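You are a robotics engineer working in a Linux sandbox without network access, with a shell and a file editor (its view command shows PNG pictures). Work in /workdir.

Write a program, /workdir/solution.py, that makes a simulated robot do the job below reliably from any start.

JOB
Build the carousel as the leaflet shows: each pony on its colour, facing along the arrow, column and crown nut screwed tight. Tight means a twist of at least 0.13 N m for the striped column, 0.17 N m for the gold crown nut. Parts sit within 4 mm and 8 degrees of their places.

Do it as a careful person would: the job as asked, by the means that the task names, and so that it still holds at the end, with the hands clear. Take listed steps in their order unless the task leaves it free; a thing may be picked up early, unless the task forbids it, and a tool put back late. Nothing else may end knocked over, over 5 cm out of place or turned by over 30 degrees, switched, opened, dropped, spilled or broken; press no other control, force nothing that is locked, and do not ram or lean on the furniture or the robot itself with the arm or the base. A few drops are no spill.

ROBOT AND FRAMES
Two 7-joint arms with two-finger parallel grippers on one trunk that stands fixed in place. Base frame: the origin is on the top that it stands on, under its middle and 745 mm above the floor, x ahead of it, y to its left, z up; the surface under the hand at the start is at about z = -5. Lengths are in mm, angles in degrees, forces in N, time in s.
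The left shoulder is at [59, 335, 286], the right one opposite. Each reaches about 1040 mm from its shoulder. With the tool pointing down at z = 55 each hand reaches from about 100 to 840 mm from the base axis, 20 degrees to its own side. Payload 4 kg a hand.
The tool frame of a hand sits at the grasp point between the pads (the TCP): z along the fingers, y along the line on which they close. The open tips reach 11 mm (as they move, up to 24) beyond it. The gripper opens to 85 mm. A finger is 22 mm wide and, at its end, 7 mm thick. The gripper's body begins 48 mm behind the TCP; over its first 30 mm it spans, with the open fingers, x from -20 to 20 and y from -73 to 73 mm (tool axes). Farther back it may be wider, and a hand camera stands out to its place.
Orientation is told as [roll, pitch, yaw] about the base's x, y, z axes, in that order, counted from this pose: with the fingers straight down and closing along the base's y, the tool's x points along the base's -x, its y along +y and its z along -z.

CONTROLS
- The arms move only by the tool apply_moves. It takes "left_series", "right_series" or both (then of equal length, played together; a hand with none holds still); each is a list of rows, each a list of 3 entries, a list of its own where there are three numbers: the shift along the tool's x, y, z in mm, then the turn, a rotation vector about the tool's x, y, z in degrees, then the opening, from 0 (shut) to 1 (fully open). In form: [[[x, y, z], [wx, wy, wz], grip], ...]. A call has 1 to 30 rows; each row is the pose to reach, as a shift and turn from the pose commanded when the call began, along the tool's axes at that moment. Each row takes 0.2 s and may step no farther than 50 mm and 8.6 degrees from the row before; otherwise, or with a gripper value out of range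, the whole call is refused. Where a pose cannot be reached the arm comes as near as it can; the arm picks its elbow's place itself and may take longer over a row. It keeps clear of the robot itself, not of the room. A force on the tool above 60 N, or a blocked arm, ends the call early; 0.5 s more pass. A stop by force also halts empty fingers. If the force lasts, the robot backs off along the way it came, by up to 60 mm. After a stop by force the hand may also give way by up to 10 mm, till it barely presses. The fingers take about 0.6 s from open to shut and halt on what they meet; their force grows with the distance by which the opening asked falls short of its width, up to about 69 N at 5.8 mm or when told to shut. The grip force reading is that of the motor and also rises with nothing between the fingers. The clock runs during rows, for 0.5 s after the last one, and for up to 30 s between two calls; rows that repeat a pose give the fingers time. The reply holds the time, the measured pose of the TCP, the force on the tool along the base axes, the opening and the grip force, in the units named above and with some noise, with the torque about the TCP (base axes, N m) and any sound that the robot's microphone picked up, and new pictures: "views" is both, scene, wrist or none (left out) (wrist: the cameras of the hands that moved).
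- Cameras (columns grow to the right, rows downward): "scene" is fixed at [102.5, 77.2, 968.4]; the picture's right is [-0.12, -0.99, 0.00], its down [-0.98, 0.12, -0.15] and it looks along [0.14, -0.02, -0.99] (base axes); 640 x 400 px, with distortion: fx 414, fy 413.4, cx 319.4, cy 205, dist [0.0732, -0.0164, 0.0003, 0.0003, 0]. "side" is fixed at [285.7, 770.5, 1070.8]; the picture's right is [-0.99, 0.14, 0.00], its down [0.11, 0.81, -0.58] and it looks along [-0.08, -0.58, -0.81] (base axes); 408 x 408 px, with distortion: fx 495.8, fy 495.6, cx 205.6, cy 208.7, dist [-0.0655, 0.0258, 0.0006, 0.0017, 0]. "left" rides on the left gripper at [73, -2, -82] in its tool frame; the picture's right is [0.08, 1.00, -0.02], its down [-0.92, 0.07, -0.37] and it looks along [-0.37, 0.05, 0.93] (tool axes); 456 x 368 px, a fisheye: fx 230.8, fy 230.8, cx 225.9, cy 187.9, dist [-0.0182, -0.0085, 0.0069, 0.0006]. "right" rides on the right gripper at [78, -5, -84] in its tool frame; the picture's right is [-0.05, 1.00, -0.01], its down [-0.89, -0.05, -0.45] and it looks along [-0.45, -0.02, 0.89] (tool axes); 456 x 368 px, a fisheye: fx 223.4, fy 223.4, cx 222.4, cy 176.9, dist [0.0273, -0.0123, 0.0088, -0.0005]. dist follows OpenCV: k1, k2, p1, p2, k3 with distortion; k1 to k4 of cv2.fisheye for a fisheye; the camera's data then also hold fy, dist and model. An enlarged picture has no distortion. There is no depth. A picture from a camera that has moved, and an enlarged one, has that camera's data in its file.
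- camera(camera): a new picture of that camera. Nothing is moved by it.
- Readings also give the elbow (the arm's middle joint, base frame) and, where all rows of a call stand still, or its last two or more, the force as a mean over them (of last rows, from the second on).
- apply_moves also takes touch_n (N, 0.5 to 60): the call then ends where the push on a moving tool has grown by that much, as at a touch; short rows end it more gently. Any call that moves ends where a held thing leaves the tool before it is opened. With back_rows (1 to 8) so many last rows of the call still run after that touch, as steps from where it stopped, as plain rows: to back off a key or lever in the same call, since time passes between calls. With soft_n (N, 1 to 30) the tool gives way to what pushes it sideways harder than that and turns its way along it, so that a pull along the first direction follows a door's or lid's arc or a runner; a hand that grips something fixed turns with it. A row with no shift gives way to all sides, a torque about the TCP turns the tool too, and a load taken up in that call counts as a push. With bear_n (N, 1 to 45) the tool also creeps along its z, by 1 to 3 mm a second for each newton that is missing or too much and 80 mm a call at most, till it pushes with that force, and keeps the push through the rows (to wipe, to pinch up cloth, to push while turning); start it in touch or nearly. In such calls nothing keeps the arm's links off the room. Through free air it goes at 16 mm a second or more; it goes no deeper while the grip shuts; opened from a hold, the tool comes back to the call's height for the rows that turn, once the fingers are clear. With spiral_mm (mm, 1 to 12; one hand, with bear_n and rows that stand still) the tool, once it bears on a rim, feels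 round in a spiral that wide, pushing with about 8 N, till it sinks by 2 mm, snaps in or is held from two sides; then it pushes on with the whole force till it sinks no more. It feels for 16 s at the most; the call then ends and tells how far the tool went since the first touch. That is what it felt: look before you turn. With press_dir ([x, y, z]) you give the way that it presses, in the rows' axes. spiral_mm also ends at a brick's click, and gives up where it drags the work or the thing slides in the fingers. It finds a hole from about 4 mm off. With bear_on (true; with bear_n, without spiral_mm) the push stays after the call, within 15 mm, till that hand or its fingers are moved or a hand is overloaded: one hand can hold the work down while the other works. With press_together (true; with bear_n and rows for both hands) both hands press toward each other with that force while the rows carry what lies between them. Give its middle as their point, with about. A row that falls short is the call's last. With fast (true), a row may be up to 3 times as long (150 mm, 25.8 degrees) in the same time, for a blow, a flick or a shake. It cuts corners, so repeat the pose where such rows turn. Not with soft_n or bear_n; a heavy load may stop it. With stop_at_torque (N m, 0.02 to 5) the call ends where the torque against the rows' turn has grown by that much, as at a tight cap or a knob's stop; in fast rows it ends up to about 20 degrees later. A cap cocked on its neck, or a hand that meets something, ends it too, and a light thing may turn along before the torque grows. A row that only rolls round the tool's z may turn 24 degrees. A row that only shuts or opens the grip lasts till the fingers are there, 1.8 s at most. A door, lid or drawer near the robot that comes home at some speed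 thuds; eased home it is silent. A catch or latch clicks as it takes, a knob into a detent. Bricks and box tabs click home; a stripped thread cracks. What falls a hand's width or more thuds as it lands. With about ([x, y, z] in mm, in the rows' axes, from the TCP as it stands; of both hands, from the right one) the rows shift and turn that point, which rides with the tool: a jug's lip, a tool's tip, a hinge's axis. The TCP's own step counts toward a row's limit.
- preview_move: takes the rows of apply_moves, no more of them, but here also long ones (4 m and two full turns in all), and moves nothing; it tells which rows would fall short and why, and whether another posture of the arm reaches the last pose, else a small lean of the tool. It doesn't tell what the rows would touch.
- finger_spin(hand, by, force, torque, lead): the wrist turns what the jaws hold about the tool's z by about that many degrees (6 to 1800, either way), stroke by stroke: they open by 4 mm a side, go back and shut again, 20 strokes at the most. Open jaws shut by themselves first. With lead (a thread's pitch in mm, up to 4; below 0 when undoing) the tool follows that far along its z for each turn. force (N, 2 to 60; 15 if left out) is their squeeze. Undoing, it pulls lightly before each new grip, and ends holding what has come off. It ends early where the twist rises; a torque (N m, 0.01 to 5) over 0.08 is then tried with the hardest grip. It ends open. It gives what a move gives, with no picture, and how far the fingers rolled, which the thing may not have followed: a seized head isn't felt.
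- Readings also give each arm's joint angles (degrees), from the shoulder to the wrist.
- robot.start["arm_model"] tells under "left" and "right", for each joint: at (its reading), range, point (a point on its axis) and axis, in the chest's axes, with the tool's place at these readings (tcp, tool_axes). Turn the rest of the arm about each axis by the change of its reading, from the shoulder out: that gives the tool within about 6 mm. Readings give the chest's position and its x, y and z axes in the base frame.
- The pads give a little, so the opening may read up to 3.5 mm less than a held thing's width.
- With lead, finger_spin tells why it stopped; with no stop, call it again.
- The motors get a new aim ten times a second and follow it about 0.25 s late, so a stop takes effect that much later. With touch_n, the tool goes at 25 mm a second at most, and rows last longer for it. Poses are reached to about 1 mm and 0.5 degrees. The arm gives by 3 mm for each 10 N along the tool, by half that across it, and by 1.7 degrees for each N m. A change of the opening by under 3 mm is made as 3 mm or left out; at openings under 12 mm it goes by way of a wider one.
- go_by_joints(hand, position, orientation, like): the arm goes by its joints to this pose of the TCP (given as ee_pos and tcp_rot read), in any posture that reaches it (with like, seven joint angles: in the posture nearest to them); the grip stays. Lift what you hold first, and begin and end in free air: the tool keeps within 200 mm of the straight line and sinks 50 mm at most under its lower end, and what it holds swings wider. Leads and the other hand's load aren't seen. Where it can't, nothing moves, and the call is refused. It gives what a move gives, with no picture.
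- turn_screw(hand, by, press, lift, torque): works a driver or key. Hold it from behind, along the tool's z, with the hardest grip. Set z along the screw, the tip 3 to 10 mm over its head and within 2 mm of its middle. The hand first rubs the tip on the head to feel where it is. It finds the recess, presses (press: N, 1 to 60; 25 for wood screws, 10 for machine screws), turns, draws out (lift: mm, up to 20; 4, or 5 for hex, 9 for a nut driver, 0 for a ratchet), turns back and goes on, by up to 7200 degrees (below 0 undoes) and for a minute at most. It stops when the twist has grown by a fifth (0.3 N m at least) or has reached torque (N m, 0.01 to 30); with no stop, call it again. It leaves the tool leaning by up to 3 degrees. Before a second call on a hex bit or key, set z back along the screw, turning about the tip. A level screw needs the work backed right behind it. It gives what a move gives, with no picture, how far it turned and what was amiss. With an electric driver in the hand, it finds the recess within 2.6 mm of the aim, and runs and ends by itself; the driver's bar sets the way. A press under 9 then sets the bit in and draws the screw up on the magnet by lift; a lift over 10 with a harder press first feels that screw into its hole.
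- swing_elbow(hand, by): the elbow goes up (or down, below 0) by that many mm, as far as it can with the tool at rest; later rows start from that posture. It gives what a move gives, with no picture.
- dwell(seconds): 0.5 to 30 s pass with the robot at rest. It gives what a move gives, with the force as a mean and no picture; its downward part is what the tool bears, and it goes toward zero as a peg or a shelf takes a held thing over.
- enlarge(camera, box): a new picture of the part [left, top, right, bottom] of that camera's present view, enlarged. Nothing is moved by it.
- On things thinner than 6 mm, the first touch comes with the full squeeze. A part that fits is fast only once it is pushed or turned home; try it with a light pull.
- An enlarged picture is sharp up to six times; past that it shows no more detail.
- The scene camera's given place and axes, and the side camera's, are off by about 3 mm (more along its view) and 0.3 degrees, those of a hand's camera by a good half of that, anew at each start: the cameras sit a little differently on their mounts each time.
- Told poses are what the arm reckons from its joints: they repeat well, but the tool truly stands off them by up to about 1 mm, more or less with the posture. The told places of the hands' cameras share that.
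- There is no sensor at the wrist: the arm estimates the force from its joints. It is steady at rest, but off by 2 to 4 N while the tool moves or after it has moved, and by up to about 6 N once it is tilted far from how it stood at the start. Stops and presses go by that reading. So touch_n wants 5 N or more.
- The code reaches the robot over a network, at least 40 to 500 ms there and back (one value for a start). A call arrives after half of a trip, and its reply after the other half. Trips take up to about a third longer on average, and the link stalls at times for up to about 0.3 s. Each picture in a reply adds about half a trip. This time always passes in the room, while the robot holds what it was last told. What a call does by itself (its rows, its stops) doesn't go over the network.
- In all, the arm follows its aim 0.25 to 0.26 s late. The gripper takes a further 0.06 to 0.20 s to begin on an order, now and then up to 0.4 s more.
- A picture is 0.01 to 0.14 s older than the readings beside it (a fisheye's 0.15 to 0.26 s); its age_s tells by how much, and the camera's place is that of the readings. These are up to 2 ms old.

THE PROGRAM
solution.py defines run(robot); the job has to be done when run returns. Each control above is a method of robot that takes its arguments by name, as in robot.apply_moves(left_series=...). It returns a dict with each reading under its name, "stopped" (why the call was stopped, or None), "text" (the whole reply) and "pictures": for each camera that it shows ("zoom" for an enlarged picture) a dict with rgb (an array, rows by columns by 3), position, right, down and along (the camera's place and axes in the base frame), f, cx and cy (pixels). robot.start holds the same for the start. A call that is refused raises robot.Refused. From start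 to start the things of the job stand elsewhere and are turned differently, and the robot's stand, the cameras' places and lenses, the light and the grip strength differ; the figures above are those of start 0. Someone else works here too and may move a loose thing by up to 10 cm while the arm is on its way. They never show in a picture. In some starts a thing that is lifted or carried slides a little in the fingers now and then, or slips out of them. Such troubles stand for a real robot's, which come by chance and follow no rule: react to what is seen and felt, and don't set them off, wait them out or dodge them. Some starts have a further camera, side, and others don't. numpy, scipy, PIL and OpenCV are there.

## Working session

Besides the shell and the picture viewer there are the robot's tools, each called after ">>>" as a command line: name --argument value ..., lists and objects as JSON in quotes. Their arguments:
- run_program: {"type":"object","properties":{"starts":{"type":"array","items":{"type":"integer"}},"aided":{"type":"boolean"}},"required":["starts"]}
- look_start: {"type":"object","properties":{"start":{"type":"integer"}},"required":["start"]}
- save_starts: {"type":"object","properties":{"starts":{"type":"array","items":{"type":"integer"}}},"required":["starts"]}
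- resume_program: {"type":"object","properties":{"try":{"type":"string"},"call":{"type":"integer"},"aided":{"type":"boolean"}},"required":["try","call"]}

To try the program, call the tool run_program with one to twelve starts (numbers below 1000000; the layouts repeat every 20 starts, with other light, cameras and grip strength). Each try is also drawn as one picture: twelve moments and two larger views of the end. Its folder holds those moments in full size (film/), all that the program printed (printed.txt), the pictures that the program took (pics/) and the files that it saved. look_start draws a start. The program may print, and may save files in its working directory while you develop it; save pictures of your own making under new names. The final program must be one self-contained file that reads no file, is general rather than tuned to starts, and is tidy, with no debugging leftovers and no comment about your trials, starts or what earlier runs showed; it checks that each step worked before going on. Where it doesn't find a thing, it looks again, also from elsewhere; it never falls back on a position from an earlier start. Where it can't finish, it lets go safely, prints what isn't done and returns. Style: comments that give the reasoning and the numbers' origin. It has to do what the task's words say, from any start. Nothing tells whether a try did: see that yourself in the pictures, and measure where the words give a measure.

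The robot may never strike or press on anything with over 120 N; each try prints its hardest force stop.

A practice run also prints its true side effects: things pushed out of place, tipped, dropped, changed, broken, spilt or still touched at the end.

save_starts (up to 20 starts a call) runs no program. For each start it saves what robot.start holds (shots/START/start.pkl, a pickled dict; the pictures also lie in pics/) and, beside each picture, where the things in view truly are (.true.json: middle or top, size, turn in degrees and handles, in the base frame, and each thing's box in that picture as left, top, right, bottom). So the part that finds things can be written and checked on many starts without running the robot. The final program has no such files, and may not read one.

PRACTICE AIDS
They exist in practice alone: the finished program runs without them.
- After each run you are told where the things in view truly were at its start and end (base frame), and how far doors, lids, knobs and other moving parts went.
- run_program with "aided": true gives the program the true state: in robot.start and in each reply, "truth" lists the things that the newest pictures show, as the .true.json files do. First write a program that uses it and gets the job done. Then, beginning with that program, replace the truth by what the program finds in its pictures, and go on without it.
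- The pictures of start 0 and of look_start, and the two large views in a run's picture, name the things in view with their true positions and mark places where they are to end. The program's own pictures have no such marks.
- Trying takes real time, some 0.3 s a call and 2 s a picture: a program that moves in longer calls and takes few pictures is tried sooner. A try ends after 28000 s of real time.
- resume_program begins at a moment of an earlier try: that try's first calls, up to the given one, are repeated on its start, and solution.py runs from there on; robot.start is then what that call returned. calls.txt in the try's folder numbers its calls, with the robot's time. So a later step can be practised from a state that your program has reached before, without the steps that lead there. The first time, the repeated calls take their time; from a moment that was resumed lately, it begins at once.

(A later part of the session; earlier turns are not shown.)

>>> run_program --starts '[40,41,42,43,44,45,46,47,48,49,50,51]' --aided true

```text
start 40: the program ran to its end; ended at 876 s after 545 calls; force stops 0; side effects: none; picture: runs/022_start40/film.png
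truly, at the start (base frame, mm): pink carousel pony middle [209.0, 226.0, 49.0], turned -80.0 degrees; teal carousel pony middle [191.0, 324.0, 49.0], turned -80.0 degrees; purple carousel pony middle [293.0, 240.0, 49.0], turned -80.0 degrees; yellow carousel pony middle [273.0, 338.0, 49.0], turned -80.0 degrees; striped canopy middle [401.0, -142.0, 23.0], turned 44.0 degrees; blue pennant middle [321.0, 254.0, 4.0], turned 159.0 degrees; striped column middle [256.0, -86.0, 65.0], turned -177.0 degrees; gold crown nut middle [200.0, -169.0, 11.0], turned -79.0 degrees; carousel leaflet middle [575.0, 138.0, 127.0], turned -78.0 degrees; carousel platform middle [293.0, 73.0, 17.0], turned -80.0 degrees; green work board middle [312.0, 77.0, 4.0], turned -80.0 degrees; pink t-shirt middle [428.0, -385.0, 27.0], its own corners (two of the hem, then the upper outer ends) [[447.0, -462.0, -4.0], [425.0, -393.0, -4.0], [516.0, -319.0, -4.0], [362.0, -453.0, -4.0]], the middle of its top edge [435.0, -299.0, 0.0], 20% lying open; book middle [421.0, 573.0, 98.0], turned -33.0 degrees
truly, at the end (base frame, mm): pink carousel pony middle [210.0, 225.0, 49.0], turned -80.0 degrees; teal carousel pony middle [242.0, 325.0, 13.0], turned 56.0 degrees; purple carousel pony middle [293.0, 240.0, 49.0], turned -80.0 degrees; yellow carousel pony middle [275.0, 338.0, 49.0], turned -80.0 degrees; striped canopy middle [401.0, -141.0, 23.0], turned 44.0 degrees; blue pennant middle [321.0, 254.0, 4.0], turned 159.0 degrees; striped column middle [293.0, 73.0, 88.0], turned 103.0 degrees; gold crown nut middle [200.0, -169.0, 11.0], turned -79.0 degrees; carousel platform middle [293.0, 73.0, 17.0], turned -93.0 degrees; green work board middle [313.0, 77.0, 4.0], turned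 -80.0 degrees; carousel leaflet middle [575.0, 138.0, 127.0], turned -78.0 degrees; pink t-shirt middle [428.0, -385.0, 27.0], its own corners (two of the hem, then the upper outer ends) [[447.0, -462.0, -4.0], [425.0, -393.0, -4.0], [516.0, -319.0, -4.0], [362.0, -453.0, -4.0]], the middle of its top edge [435.0, -299.0, 0.0], 20% lying open
[  87  147.3] !! the column slid in the fingers
[ 372  492.1] !! the teal pony slipped out of the fingers
[ 545  875.6] halted
[ 545  875.6] built 1 tries 16 cpu 76 pics 89

start 41: the program ran to its end; ended at 1291 s after 797 calls; force stops 0; side effects: none; picture: runs/022_start41/film.png
truly, at the start (base frame, mm): pink carousel pony middle [238.0, 244.0, 52.0], turned -79.0 degrees; teal carousel pony middle [256.0, 153.0, 52.0], turned -79.0 degrees; purple carousel pony middle [334.0, 168.0, 52.0], turned -79.0 degrees; yellow carousel pony middle [316.0, 259.0, 52.0], turned -79.0 degrees; striped canopy middle [433.0, -187.0, 25.0], turned -126.0 degrees; blue pennant middle [281.0, 315.0, 3.0], turned -8.0 degrees; striped column middle [312.0, -112.0, 69.0], turned -60.0 degrees; gold crown nut middle [250.0, -86.0, 15.0], turned 153.0 degrees; carousel leaflet middle [630.0, 7.0, 129.0], turned -79.0 degrees; carousel platform middle [336.0, 11.0, 20.0], turned -79.0 degrees; green work board middle [354.0, 15.0, 6.0], turned -79.0 degrees; toilet roll middle [574.0, 377.0, 45.0], turned -72.0 degrees; pink t-shirt middle [476.0, -445.0, 28.0], its own corners (two of the hem, then the upper outer ends) [[496.0, -522.0, -2.0], [474.0, -453.0, -2.0], [563.0, -378.0, -3.0], [411.0, -514.0, -3.0]], the middle of its top edge [482.0, -359.0, 1.0], 20% lying open
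truly, at the end (base frame, mm): pink carousel pony middle [288.0, 23.0, 58.0], turned -104.0 degrees; teal carousel pony middle [326.0, -35.0, 58.0], turned -14.0 degrees; purple carousel pony middle [384.0, 4.0, 58.0], turned 76.0 degrees; yellow carousel pony middle [346.0, 62.0, 58.0], turned 166.0 degrees; striped canopy middle [336.0, 14.0, 126.0], turned -164.0 degrees; blue pennant middle [334.0, 2.0, 194.0], turned -103.0 degrees; striped column middle [336.0, 14.0, 92.0], turned 13.0 degrees; gold crown nut middle [336.0, 14.0, 166.0], turned -122.0 degrees; carousel platform middle [336.0, 14.0, 20.0], turned -104.0 degrees; green work board middle [355.0, 15.0, 6.0], turned -79.0 degrees; carousel leaflet middle [630.0, 7.0, 129.0], turned -79.0 degrees
[  92  172.2] !! the column slid in the fingers
[ 300  473.9] !! the purple pony slipped out of the fingers
[ 796 1291.0] built 8 tries 23 cpu 69 pics 106

start 42: the program ran to its end; ended at 4333 s after 2564 calls; force stops 0; side effects: none; picture: runs/022_start42/film.png
truly, at the start (base frame, mm): pink carousel pony middle [225.0, 239.0, 50.0], turned -81.0 degrees; teal carousel pony middle [240.0, 146.0, 50.0], turned -81.0 degrees; purple carousel pony middle [319.0, 159.0, 50.0], turned -81.0 degrees; yellow carousel pony middle [304.0, 252.0, 50.0], turned -81.0 degrees; striped canopy middle [432.0, -182.0, 23.0], turned -16.0 degrees; blue pennant middle [264.0, 331.0, -2.0], turned 17.0 degrees; striped column middle [280.0, -150.0, 67.0], turned 47.0 degrees; gold crown nut middle [164.0, -126.0, 6.0], turned 90.0 degrees; carousel leaflet middle [579.0, 122.0, 126.0], turned -82.0 degrees; pink t-shirt middle [443.0, -461.0, 25.0], its own corners (two of the hem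, then the upper outer ends) [[461.0, -538.0, -5.0], [441.0, -469.0, -5.0], [532.0, -397.0, -5.0], [377.0, -528.0, -5.0]], the middle of its top edge [452.0, -375.0, -1.0], 20% lying open; carousel platform middle [317.0, -1.0, 17.0], turned -81.0 degrees; green work board middle [336.0, 2.0, 3.0], turned -81.0 degrees; water jug middle [243.0, -458.0, 59.0], turned -59.0 degrees; succulent middle [391.0, 488.0, 46.0], turned -137.0 degrees
truly, at the end (base frame, mm): pink carousel pony middle [265.0, 1.0, 56.0], turned -95.0 degrees; teal carousel pony middle [314.0, -51.0, 56.0], turned -5.0 degrees; purple carousel pony middle [366.0, -3.0, 56.0], turned 85.0 degrees; yellow carousel pony middle [318.0, 49.0, 56.0], turned 175.0 degrees; striped canopy middle [316.0, -1.0, 125.0], turned -35.0 degrees; blue pennant middle [315.0, -13.0, 194.0], turned -95.0 degrees; striped column middle [316.0, -1.0, 91.0], turned 141.0 degrees; gold crown nut middle [316.0, -1.0, 165.0], turned 164.0 degrees; carousel platform middle [316.0, -1.0, 17.0], turned -95.0 degrees; green work board middle [336.0, 2.0, 3.0], turned -81.0 degrees; water jug middle [243.0, -458.0, 59.0], turned -59.0 degrees; carousel leaflet middle [579.0, 122.0, 126.0], turned -82.0 degrees; pink t-shirt middle [443.0, -461.0, 25.0], its own corners (two of the hem, then the upper outer ends) [[461.0, -538.0, -5.0], [441.0, -469.0, -5.0], [532.0, -397.0, -5.0], [377.0, -528.0, -5.0]], the middle of its top edge [452.0, -375.0, -1.0], 20% lying open
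[  96  188.3] !! the column slid in the fingers
[ 263  476.8] !! the teal pony slipped out of the fingers
[2528 4332.8] built 8 tries 38 cpu 162 pics 187

start 43: the program ran to its end; ended at 3688 s after 1295 calls; force stops 0; side effects: none; picture: runs/022_start43/film.png
truly, at the start (base frame, mm): pink carousel pony middle [285.0, 174.0, 46.0], turned -86.0 degrees; teal carousel pony middle [197.0, 265.0, 46.0], turned -86.0 degrees; purple carousel pony middle [204.0, 169.0, 46.0], turned -86.0 degrees; yellow carousel pony middle [279.0, 270.0, 46.0], turned -86.0 degrees; striped canopy middle [340.0, -161.0, 20.0], turned 85.0 degrees; blue pennant middle [273.0, 333.0, -3.0], turned -50.0 degrees; striped column middle [215.0, -136.0, 63.0], turned -117.0 degrees; gold crown nut middle [191.0, -211.0, 9.0], turned -92.0 degrees; carousel leaflet middle [560.0, -6.0, 123.0], turned -87.0 degrees; pink t-shirt middle [349.0, -458.0, 23.0], its own corners (two of the hem, then the upper outer ends) [[360.0, -537.0, -8.0], [346.0, -465.0, -8.0], [444.0, -402.0, -8.0], [277.0, -518.0, -8.0]], the middle of its top edge [366.0, -373.0, -4.0], 20% lying open; green work board middle [287.0, 14.0, 0.0], turned -86.0 degrees; carousel platform middle [267.0, 12.0, 14.0], turned -86.0 degrees
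truly, at the end (base frame, mm): pink carousel pony middle [286.0, 172.0, 46.0], turned -86.0 degrees; teal carousel pony middle [243.0, -21.0, 45.0], turned -79.0 degrees; purple carousel pony middle [204.0, 167.0, 46.0], turned -86.0 degrees; yellow carousel pony middle [279.0, 268.0, 46.0], turned -86.0 degrees; striped canopy middle [340.0, -161.0, 20.0], turned 85.0 degrees; blue pennant middle [273.0, 332.0, -2.0], turned -51.0 degrees; striped column middle [269.0, 11.0, 87.0], turned 34.0 degrees; gold crown nut middle [366.0, 135.0, 13.0], turned -70.0 degrees; green work board middle [287.0, 14.0, 0.0], turned -86.0 degrees; carousel platform middle [269.0, 11.0, 14.0], turned -91.0 degrees; carousel leaflet middle [560.0, -6.0, 123.0], turned -87.0 degrees
[  72  165.9] !! it found no way there; nothing moved
[ 159  364.4] !! the column slid in the fingers
[1283 3687.8] halted
[1283 3687.8] built 1 tries 16 cpu 1041 pics 330

start 44: the program ran to its end; ended at 1948 s after 1023 calls; force stops 1, the hardest at 78 N; side effects: none; picture: runs/022_start44/film.png
truly, at the start (base frame, mm): pink carousel pony middle [333.0, 144.0, 53.0], turned -98.0 degrees; teal carousel pony middle [252.0, 156.0, 53.0], turned -98.0 degrees; purple carousel pony middle [239.0, 61.0, 53.0], turned -98.0 degrees; yellow carousel pony middle [319.0, 49.0, 53.0], turned -98.0 degrees; striped canopy middle [297.0, -328.0, 26.0], turned 107.0 degrees; blue pennant middle [389.0, 102.0, 5.0], turned -70.0 degrees; striped column middle [162.0, -245.0, 71.0], turned 86.0 degrees; gold crown nut middle [115.0, -208.0, 7.0], turned 167.0 degrees; carousel leaflet middle [548.0, -125.0, 128.0], turned -95.0 degrees; pink t-shirt middle [252.0, -581.0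, 28.0], its own corners (two of the hem, then the upper outer ends) [[245.0, -660.0, -3.0], [247.0, -587.0, -3.0], [356.0, -546.0, -3.0], [168.0, -625.0, -3.0]], the middle of its top edge [285.0, -501.0, 1.0], 20% lying open; toy giraffe middle [597.0, 243.0, 55.0], turned 117.0 degrees; green work board middle [288.0, -106.0, 6.0], turned -98.0 degrees; carousel platform middle [269.0, -104.0, 20.0], turned -98.0 degrees
truly, at the end (base frame, mm): pink carousel pony middle [333.0, 143.0, 53.0], turned -98.0 degrees; teal carousel pony middle [265.0, -155.0, 59.0], turned -9.0 degrees; purple carousel pony middle [214.0, 75.0, 16.0], turned 70.0 degrees; yellow carousel pony middle [315.0, 49.0, 53.0], turned -98.0 degrees; striped canopy middle [297.0, -327.0, 26.0], turned 107.0 degrees; blue pennant middle [390.0, 103.0, 5.0], turned -70.0 degrees; striped column middle [270.0, -105.0, 95.0], turned -98.0 degrees; gold crown nut middle [362.0, -206.0, 19.0], turned -81.0 degrees; green work board middle [288.0, -106.0, 6.0], turned -98.0 degrees; carousel platform middle [270.0, -105.0, 20.0], turned -99.0 degrees; carousel leaflet middle [591.0, -129.0, 128.0], turned -98.0 degrees; jacket middle [-41.0, 730.0, 318.0], turned -3.0 degrees; soap dispenser middle [368.0, 342.0, 78.0], turned -43.0 degrees; toy giraffe middle [597.0, 243.0, 55.0], turned 117.0 degrees
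[  39  101.3] !! it found no way there; nothing moved
[  84  220.8] !! no clear way for the right hand
[ 953 1947.1] halted
[ 953 1947.1] built 2 tries 22 cpu 128 pics 130

start 45: the program ran to its end; ended at 2570 s after 1494 calls; force stops 0; side effects: none; picture: runs/022_start45/film.png
truly, at the start (base frame, mm): pink carousel pony middle [234.0, 187.0, 48.0], turned -87.0 degrees; teal carousel pony middle [238.0, 91.0, 48.0], turned -87.0 degrees; purple carousel pony middle [320.0, 95.0, 49.0], turned -87.0 degrees; yellow carousel pony middle [315.0, 191.0, 49.0], turned -87.0 degrees; striped canopy middle [363.0, -249.0, 22.0], turned 123.0 degrees; blue pennant middle [453.0, 63.0, -1.0], turned -151.0 degrees; striped column middle [237.0, -231.0, 65.0], turned 101.0 degrees; gold crown nut middle [120.0, -122.0, 6.0], turned 60.0 degrees; carousel leaflet middle [581.0, 26.0, 125.0], turned -87.0 degrees; green work board middle [317.0, -65.0, 2.0], turned -87.0 degrees; carousel platform middle [298.0, -66.0, 16.0], turned -87.0 degrees; book middle [606.0, -494.0, 95.0], turned -172.0 degrees; succulent middle [571.0, 361.0, 45.0], turned -9.0 degrees; water jug middle [321.0, 427.0, 57.0], turned 147.0 degrees; pink t-shirt middle [369.0, -538.0, 24.0], its own corners (two of the hem, then the upper outer ends) [[377.0, -617.0, -6.0], [365.0, -545.0, -6.0], [465.0, -484.0, -7.0], [294.0, -596.0, -7.0]], the middle of its top edge [387.0, -453.0, -3.0], 20% lying open
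truly, at the end (base frame, mm): pink carousel pony middle [255.0, -42.0, 54.0], turned -122.0 degrees; teal carousel pony middle [274.0, -112.0, 54.0], turned -32.0 degrees; purple carousel pony middle [344.0, -92.0, 54.0], turned 58.0 degrees; yellow carousel pony middle [325.0, -23.0, 54.0], turned 148.0 degrees; striped canopy middle [300.0, -67.0, 123.0], turned 178.0 degrees; blue pennant middle [445.0, -28.0, 3.0], turned -179.0 degrees; striped column middle [299.0, -67.0, 89.0], turned 100.0 degrees; gold crown nut middle [299.0, -67.0, 163.0], turned -118.0 degrees; carousel leaflet middle [584.0, 27.0, 125.0], turned -88.0 degrees; carousel platform middle [300.0, -67.0, 16.0], turned -122.0 degrees; green work board middle [317.0, -65.0, 2.0], turned -87.0 degrees; water jug middle [321.0, 427.0, 57.0], turned 147.0 degrees; jacket middle [-160.0, 697.0, 314.0], turned 7.0 degrees; succulent middle [571.0, 361.0, 45.0], turned -9.0 degrees
[ 100  189.1] !! the column slipped out of the fingers
[ 419  655.5] !! the teal pony slipped out of the fingers
[1493 2569.4] halted
[1493 2569.4] built 7 tries 45 cpu 243 pics 242

start 46: the program ran to its end; ended at 2246 s after 1215 calls; force stops 1, the hardest at 60 N; side effects: none; picture: runs/022_start46/film.png
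truly, at the start (base frame, mm): pink carousel pony middle [286.0, 232.0, 50.0], turned -100.0 degrees; teal carousel pony middle [351.0, 119.0, 50.0], turned -100.0 degrees; purple carousel pony middle [269.0, 135.0, 50.0], turned -100.0 degrees; yellow carousel pony middle [367.0, 216.0, 50.0], turned -100.0 degrees; striped canopy middle [313.0, -280.0, 23.0], turned -105.0 degrees; blue pennant middle [471.0, 140.0, 3.0], turned 148.0 degrees; striped column middle [218.0, -149.0, 67.0], turned -18.0 degrees; gold crown nut middle [143.0, -267.0, 13.0], turned -151.0 degrees; carousel leaflet middle [589.0, -44.0, 126.0], turned -101.0 degrees; carousel platform middle [294.0, -36.0, 17.0], turned -100.0 degrees; green work board middle [314.0, -39.0, 4.0], turned -100.0 degrees; pink t-shirt middle [263.0, -512.0, 26.0], its own corners (two of the hem, then the upper outer ends) [[254.0, -591.0, -5.0], [258.0, -518.0, -5.0], [369.0, -480.0, -5.0], [178.0, -553.0, -5.0]], the middle of its top edge [300.0, -433.0, -1.0], 20% lying open
truly, at the end (base frame, mm): pink carousel pony middle [321.0, 12.0, 56.0], turned 150.0 degrees; teal carousel pony middle [250.0, -10.0, 56.0], turned -120.0 degrees; purple carousel pony middle [272.0, -80.0, 56.0], turned -30.0 degrees; yellow carousel pony middle [343.0, -58.0, 56.0], turned 60.0 degrees; striped canopy middle [296.0, -34.0, 125.0], turned -152.0 degrees; blue pennant middle [285.0, -28.0, 194.0], turned 150.0 degrees; striped column middle [296.0, -34.0, 91.0], turned 85.0 degrees; gold crown nut middle [296.0, -34.0, 165.0], turned -171.0 degrees; carousel platform middle [296.0, -34.0, 17.0], turned 150.0 degrees; green work board middle [314.0, -39.0, 4.0], turned -100.0 degrees; jacket middle [10.0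, 807.0, 316.0], turned -5.0 degrees; carousel leaflet middle [589.0, -44.0, 126.0], turned -101.0 degrees
[ 312  551.2] !! the teal pony slipped out of the fingers
[ 441  837.6] !! the purple pony slipped out of the fingers
[1215 2245.5] built 8 tries 27 cpu 130 pics 135

start 47: the program ran to its end; ended at 1763 s after 923 calls; force stops 0; side effects: none; picture: runs/022_start47/film.png
truly, at the start (base frame, mm): pink carousel pony middle [182.0, 184.0, 52.0], turned -76.0 degrees; teal carousel pony middle [264.0, 204.0, 52.0], turned -76.0 degrees; purple carousel pony middle [206.0, 88.0, 52.0], turned -76.0 degrees; yellow carousel pony middle [287.0, 109.0, 52.0], turned -76.0 degrees; striped canopy middle [397.0, -248.0, 26.0], turned -45.0 degrees; blue pennant middle [210.0, 252.0, 5.0], turned 116.0 degrees; striped column middle [271.0, -217.0, 69.0], turned 144.0 degrees; gold crown nut middle [144.0, -111.0, 11.0], turned -103.0 degrees; carousel leaflet middle [577.0, -9.0, 130.0], turned -75.0 degrees; green work board middle [317.0, -53.0, 7.0], turned -76.0 degrees; carousel platform middle [298.0, -58.0, 20.0], turned -76.0 degrees; pink t-shirt middle [461.0, -507.0, 29.0], its own corners (two of the hem, then the upper outer ends) [[484.0, -582.0, -1.0], [458.0, -514.0, -1.0], [544.0, -435.0, -2.0], [399.0, -578.0, -2.0]], the middle of its top edge [462.0, -420.0, 2.0], 20% lying open; book middle [484.0, 500.0, 106.0], turned -80.0 degrees
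truly, at the end (base frame, mm): pink carousel pony middle [253.0, -40.0, 58.0], turned -113.0 degrees; teal carousel pony middle [284.0, -107.0, 58.0], turned -23.0 degrees; purple carousel pony middle [351.0, -77.0, 58.0], turned 67.0 degrees; yellow carousel pony middle [320.0, -10.0, 58.0], turned 157.0 degrees; striped canopy middle [302.0, -58.0, 126.0], turned -54.0 degrees; blue pennant middle [297.0, -70.0, 193.0], turned -114.0 degrees; striped column middle [302.0, -59.0, 92.0], turned 180.0 degrees; gold crown nut middle [302.0, -59.0, 165.0], turned 31.0 degrees; carousel platform middle [302.0, -59.0, 20.0], turned -113.0 degrees; green work board middle [317.0, -53.0, 7.0], turned -76.0 degrees; succulent middle [236.0, -514.0, 50.0], turned -140.0 degrees; carousel leaflet middle [577.0, -9.0, 130.0], turned -75.0 degrees; pink t-shirt middle [461.0, -507.0, 29.0], its own corners (two of the hem, then the upper outer ends) [[484.0, -582.0, -1.0], [458.0, -514.0, -1.0], [544.0, -435.0, -2.0], [399.0, -578.0, -2.0]], the middle of its top edge [462.0, -420.0, 2.0], 20% lying open
[ 236  443.1] !! the teal pony slipped out of the fingers
[ 480  870.0] !! the purple pony slipped out of the fingers
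[ 923 1761.9] built 8 tries 22 cpu 112 pics 112

start 48: the program ran to its end; ended at 3907 s after 1637 calls; force stops 0; side effects: none; picture: runs/022_start48/film.png
truly, at the start (base frame, mm): pink carousel pony middle [194.0, 240.0, 51.0], turned -76.0 degrees; teal carousel pony middle [272.0, 259.0, 52.0], turned -76.0 degrees; purple carousel pony middle [298.0, 166.0, 51.0], turned -76.0 degrees; yellow carousel pony middle [218.0, 147.0, 51.0], turned -76.0 degrees; striped canopy middle [411.0, -165.0, 24.0], turned -127.0 degrees; blue pennant middle [350.0, 179.0, 3.0], turned -30.0 degrees; striped column middle [279.0, -133.0, 69.0], turned 18.0 degrees; gold crown nut middle [314.0, -289.0, 14.0], turned -142.0 degrees; carousel leaflet middle [589.0, 66.0, 127.0], turned -74.0 degrees; carousel platform middle [309.0, 4.0, 18.0], turned -76.0 degrees; green work board middle [328.0, 9.0, 4.0], turned -76.0 degrees; pink t-shirt middle [474.0, -444.0, 26.0], its own corners (two of the hem, then the upper outer ends) [[498.0, -519.0, -4.0], [472.0, -451.0, -4.0], [557.0, -372.0, -5.0], [413.0, -516.0, -5.0]], the middle of its top edge [475.0, -357.0, -1.0], 20% lying open; skittle middle [325.0, 505.0, 73.0], turned 30.0 degrees
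truly, at the end (base frame, mm): pink carousel pony middle [259.0, 13.0, 57.0], turned -102.0 degrees; teal carousel pony middle [300.0, -46.0, 57.0], turned -12.0 degrees; purple carousel pony middle [359.0, -5.0, 57.0], turned 78.0 degrees; yellow carousel pony middle [335.0, 7.0, 49.0], turned -76.0 degrees; striped canopy middle [411.0, -165.0, 24.0], turned -127.0 degrees; blue pennant middle [348.0, 178.0, 3.0], turned -30.0 degrees; striped column middle [309.0, 4.0, 93.0], turned -141.0 degrees; gold crown nut middle [482.0, -248.0, 17.0], turned 61.0 degrees; green work board middle [328.0, 9.0, 4.0], turned -76.0 degrees; carousel platform middle [309.0, 4.0, 18.0], turned -102.0 degrees; carousel leaflet middle [589.0, 66.0, 127.0], turned -74.0 degrees; skittle middle [325.0, 505.0, 73.0], turned 30.0 degrees
[ 334  487.4] !! the teal pony slipped out of the fingers
[ 536  896.2] !! the pink pony slipped out of the fingers
[1636 3906.5] halted
[1636 3906.5] built 4 tries 28 cpu 930 pics 379

start 49: the program ran to its end; ended at 2645 s after 1538 calls; force stops 0; side effects: none; picture: runs/022_start49/film.png
truly, at the start (base frame, mm): pink carousel pony middle [189.0, 303.0, 47.0], turned -78.0 degrees; teal carousel pony middle [208.0, 210.0, 47.0], turned -78.0 degrees; purple carousel pony middle [287.0, 226.0, 47.0], turned -78.0 degrees; yellow carousel pony middle [268.0, 319.0, 47.0], turned -78.0 degrees; striped canopy middle [392.0, -144.0, 21.0], turned 77.0 degrees; blue pennant middle [379.0, 211.0, 1.0], turned -52.0 degrees; striped column middle [259.0, -86.0, 63.0], turned 8.0 degrees; gold crown nut middle [201.0, -15.0, 11.0], turned -30.0 degrees; carousel leaflet middle [588.0, 47.0, 125.0], turned -79.0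 degrees; carousel platform middle [291.0, 66.0, 15.0], turned -78.0 degrees; green work board middle [309.0, 70.0, 2.0], turned -78.0 degrees; skittle middle [602.0, -319.0, 71.0], turned 38.0 degrees
truly, at the end (base frame, mm): pink carousel pony middle [246.0, 89.0, 53.0], turned -122.0 degrees; teal carousel pony middle [265.0, 20.0, 53.0], turned -32.0 degrees; purple carousel pony middle [334.0, 40.0, 53.0], turned 58.0 degrees; yellow carousel pony middle [314.0, 108.0, 53.0], turned 148.0 degrees; striped canopy middle [289.0, 64.0, 120.0], turned 58.0 degrees; blue pennant middle [365.0, 206.0, 1.0], turned -49.0 degrees; striped column middle [290.0, 64.0, 86.0], turned -101.0 degrees; gold crown nut middle [290.0, 64.0, 159.0], turned 138.0 degrees; carousel platform middle [290.0, 65.0, 15.0], turned -122.0 degrees; green work board middle [310.0, 70.0, 2.0], turned -78.0 degrees; carousel leaflet middle [588.0, 47.0, 125.0], turned -79.0 degrees; toy giraffe middle [113.0, 517.0, 52.0], turned 27.0 degrees
[ 279  422.7] !! the purple pony slipped out of the fingers
[ 444  730.4] !! the canopy slipped out of the fingers
[1538 2644.6] halted
[1538 2644.6] built 6 tries 28 cpu 300 pics 375

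start 50: the program ran to its end; ended at 2270 s after 1293 calls; force stops 0; side effects: none; picture: runs/022_start50/film.png
truly, at the start (base frame, mm): pink carousel pony middle [204.0, 343.0, 53.0], turned -78.0 degrees; teal carousel pony middle [225.0, 246.0, 53.0], turned -78.0 degrees; purple carousel pony middle [307.0, 262.0, 53.0], turned -78.0 degrees; yellow carousel pony middle [285.0, 359.0, 53.0], turned -78.0 degrees; striped canopy middle [426.0, -98.0, 26.0], turned -77.0 degrees; blue pennant middle [279.0, 424.0, 4.0], turned 140.0 degrees; striped column middle [286.0, -86.0, 70.0], turned 115.0 degrees; gold crown nut middle [243.0, -96.0, 17.0], turned -170.0 degrees; carousel platform middle [312.0, 97.0, 20.0], turned -78.0 degrees; green work board middle [332.0, 101.0, 7.0], turned -78.0 degrees; carousel leaflet middle [587.0, 176.0, 130.0], turned -76.0 degrees; succulent middle [462.0, 605.0, 50.0], turned -62.0 degrees; pink t-shirt middle [460.0, -358.0, 29.0], its own corners (two of the hem, then the upper outer ends) [[481.0, -434.0, -1.0], [457.0, -365.0, -2.0], [546.0, -289.0, -2.0], [396.0, -427.0, -2.0]], the middle of its top edge [464.0, -271.0, 2.0], 20% lying open
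truly, at the end (base frame, mm): pink carousel pony middle [261.0, 109.0, 59.0], turned -106.0 degrees; teal carousel pony middle [300.0, 45.0, 59.0], turned -16.0 degrees; purple carousel pony middle [363.0, 85.0, 59.0], turned 74.0 degrees; yellow carousel pony middle [324.0, 148.0, 59.0], turned 164.0 degrees; striped canopy middle [312.0, 97.0, 127.0], turned -106.0 degrees; blue pennant middle [279.0, 424.0, 4.0], turned 140.0 degrees; striped column middle [312.0, 97.0, 93.0], turned 10.0 degrees; gold crown nut middle [312.0, 97.0, 167.0], turned -32.0 degrees; carousel platform middle [312.0, 97.0, 20.0], turned -106.0 degrees; green work board middle [332.0, 101.0, 7.0], turned -78.0 degrees; carousel leaflet middle [587.0, 176.0, 130.0], turned -76.0 degrees; pink t-shirt middle [460.0, -358.0, 29.0], its own corners (two of the hem, then the upper outer ends) [[481.0, -434.0, -1.0], [457.0, -365.0, -2.0], [546.0, -289.0, -2.0], [396.0, -427.0, -2.0]], the middle of its top edge [464.0, -271.0, 2.0], 20% lying open; water jug middle [696.0, -262.0, 62.0], turned 142.0 degrees
[ 356  596.1] !! the teal pony slipped out of the fingers
[ 589  958.0] !! the purple pony slipped out of the fingers
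[1293 2269.4] halted
[1293 2269.4] built 6 tries 32 cpu 150 pics 185

start 51: the program ran to its end; ended at 3550 s after 2455 calls; force stops 0; side effects: none; picture: runs/022_start51/film.png
truly, at the start (base frame, mm): pink carousel pony middle [180.0, 329.0, 46.0], turned -82.0 degrees; teal carousel pony middle [193.0, 237.0, 46.0], turned -82.0 degrees; purple carousel pony middle [271.0, 248.0, 46.0], turned -82.0 degrees; yellow carousel pony middle [259.0, 340.0, 46.0], turned -82.0 degrees; striped canopy middle [386.0, -99.0, 20.0], turned -128.0 degrees; blue pennant middle [275.0, 417.0, -4.0], turned 21.0 degrees; striped column middle [223.0, -56.0, 62.0], turned 49.0 degrees; gold crown nut middle [313.0, -198.0, 10.0], turned -97.0 degrees; carousel leaflet middle [554.0, 86.0, 125.0], turned -80.0 degrees; toy giraffe middle [462.0, 586.0, 51.0], turned -57.0 degrees; carousel platform middle [264.0, 90.0, 14.0], turned -82.0 degrees; green work board middle [283.0, 93.0, 1.0], turned -82.0 degrees
truly, at the end (base frame, mm): pink carousel pony middle [235.0, 120.0, 51.0], turned -142.0 degrees; teal carousel pony middle [228.0, 51.0, 51.0], turned -52.0 degrees; purple carousel pony middle [298.0, 45.0, 51.0], turned 38.0 degrees; yellow carousel pony middle [304.0, 114.0, 51.0], turned 128.0 degrees; striped canopy middle [266.0, 83.0, 117.0], turned -142.0 degrees; blue pennant middle [257.0, 75.0, 182.0], turned -142.0 degrees; striped column middle [266.0, 83.0, 84.0], turned -54.0 degrees; gold crown nut middle [266.0, 83.0, 155.0], turned -56.0 degrees; carousel platform middle [266.0, 83.0, 14.0], turned -142.0 degrees; green work board middle [283.0, 93.0, 1.0], turned -82.0 degrees; carousel leaflet middle [554.0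, 86.0, 125.0], turned -80.0 degrees; pink t-shirt middle [377.0, -373.0, 24.0], its own corners (two of the hem, then the upper outer ends) [[393.0, -451.0, -7.0], [374.0, -381.0, -7.0], [468.0, -311.0, -7.0], [308.0, -438.0, -7.0]], the middle of its top edge [388.0, -288.0, -3.0], 20% lying open
[ 287  431.9] !! the teal pony slipped out of the fingers
[ 350  540.6] !! stopped in row 2 (right hand): the force on the tool changed by as much as was asked; the commanded pose now lies on the row's line, as far along as the tool got
[2446 3549.5] built 8 tries 33 cpu 150 pics 182
```

```bash
cd /workdir; ls; wc -l src/*.py; ls runs | tail -30
```

```text
dev
pics
runs
shots
solution.py
src
start0
tmp
   89 src/a_geometry.py
  217 src/b_shapes.py
  275 src/c_vision.py
  185 src/d_arm.py
  101 src/e_kit.py
  327 src/f_bench.py
  304 src/g_handling.py
  173 src/h_job.py
 1671 total
017_start5
017_start6
017_start8
018_start1
019_start1
020_start1
021_start1
021_start20
021_start22
021_start27
021_start29
021_start30
021_start32
021_start34
021_start36
021_start37
021_start38
021_start39
022_start40
022_start41
022_start42
022_start43
022_start44
022_start45
022_start46
022_start47
022_start48
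022_start49
022_start50
022_start51
```

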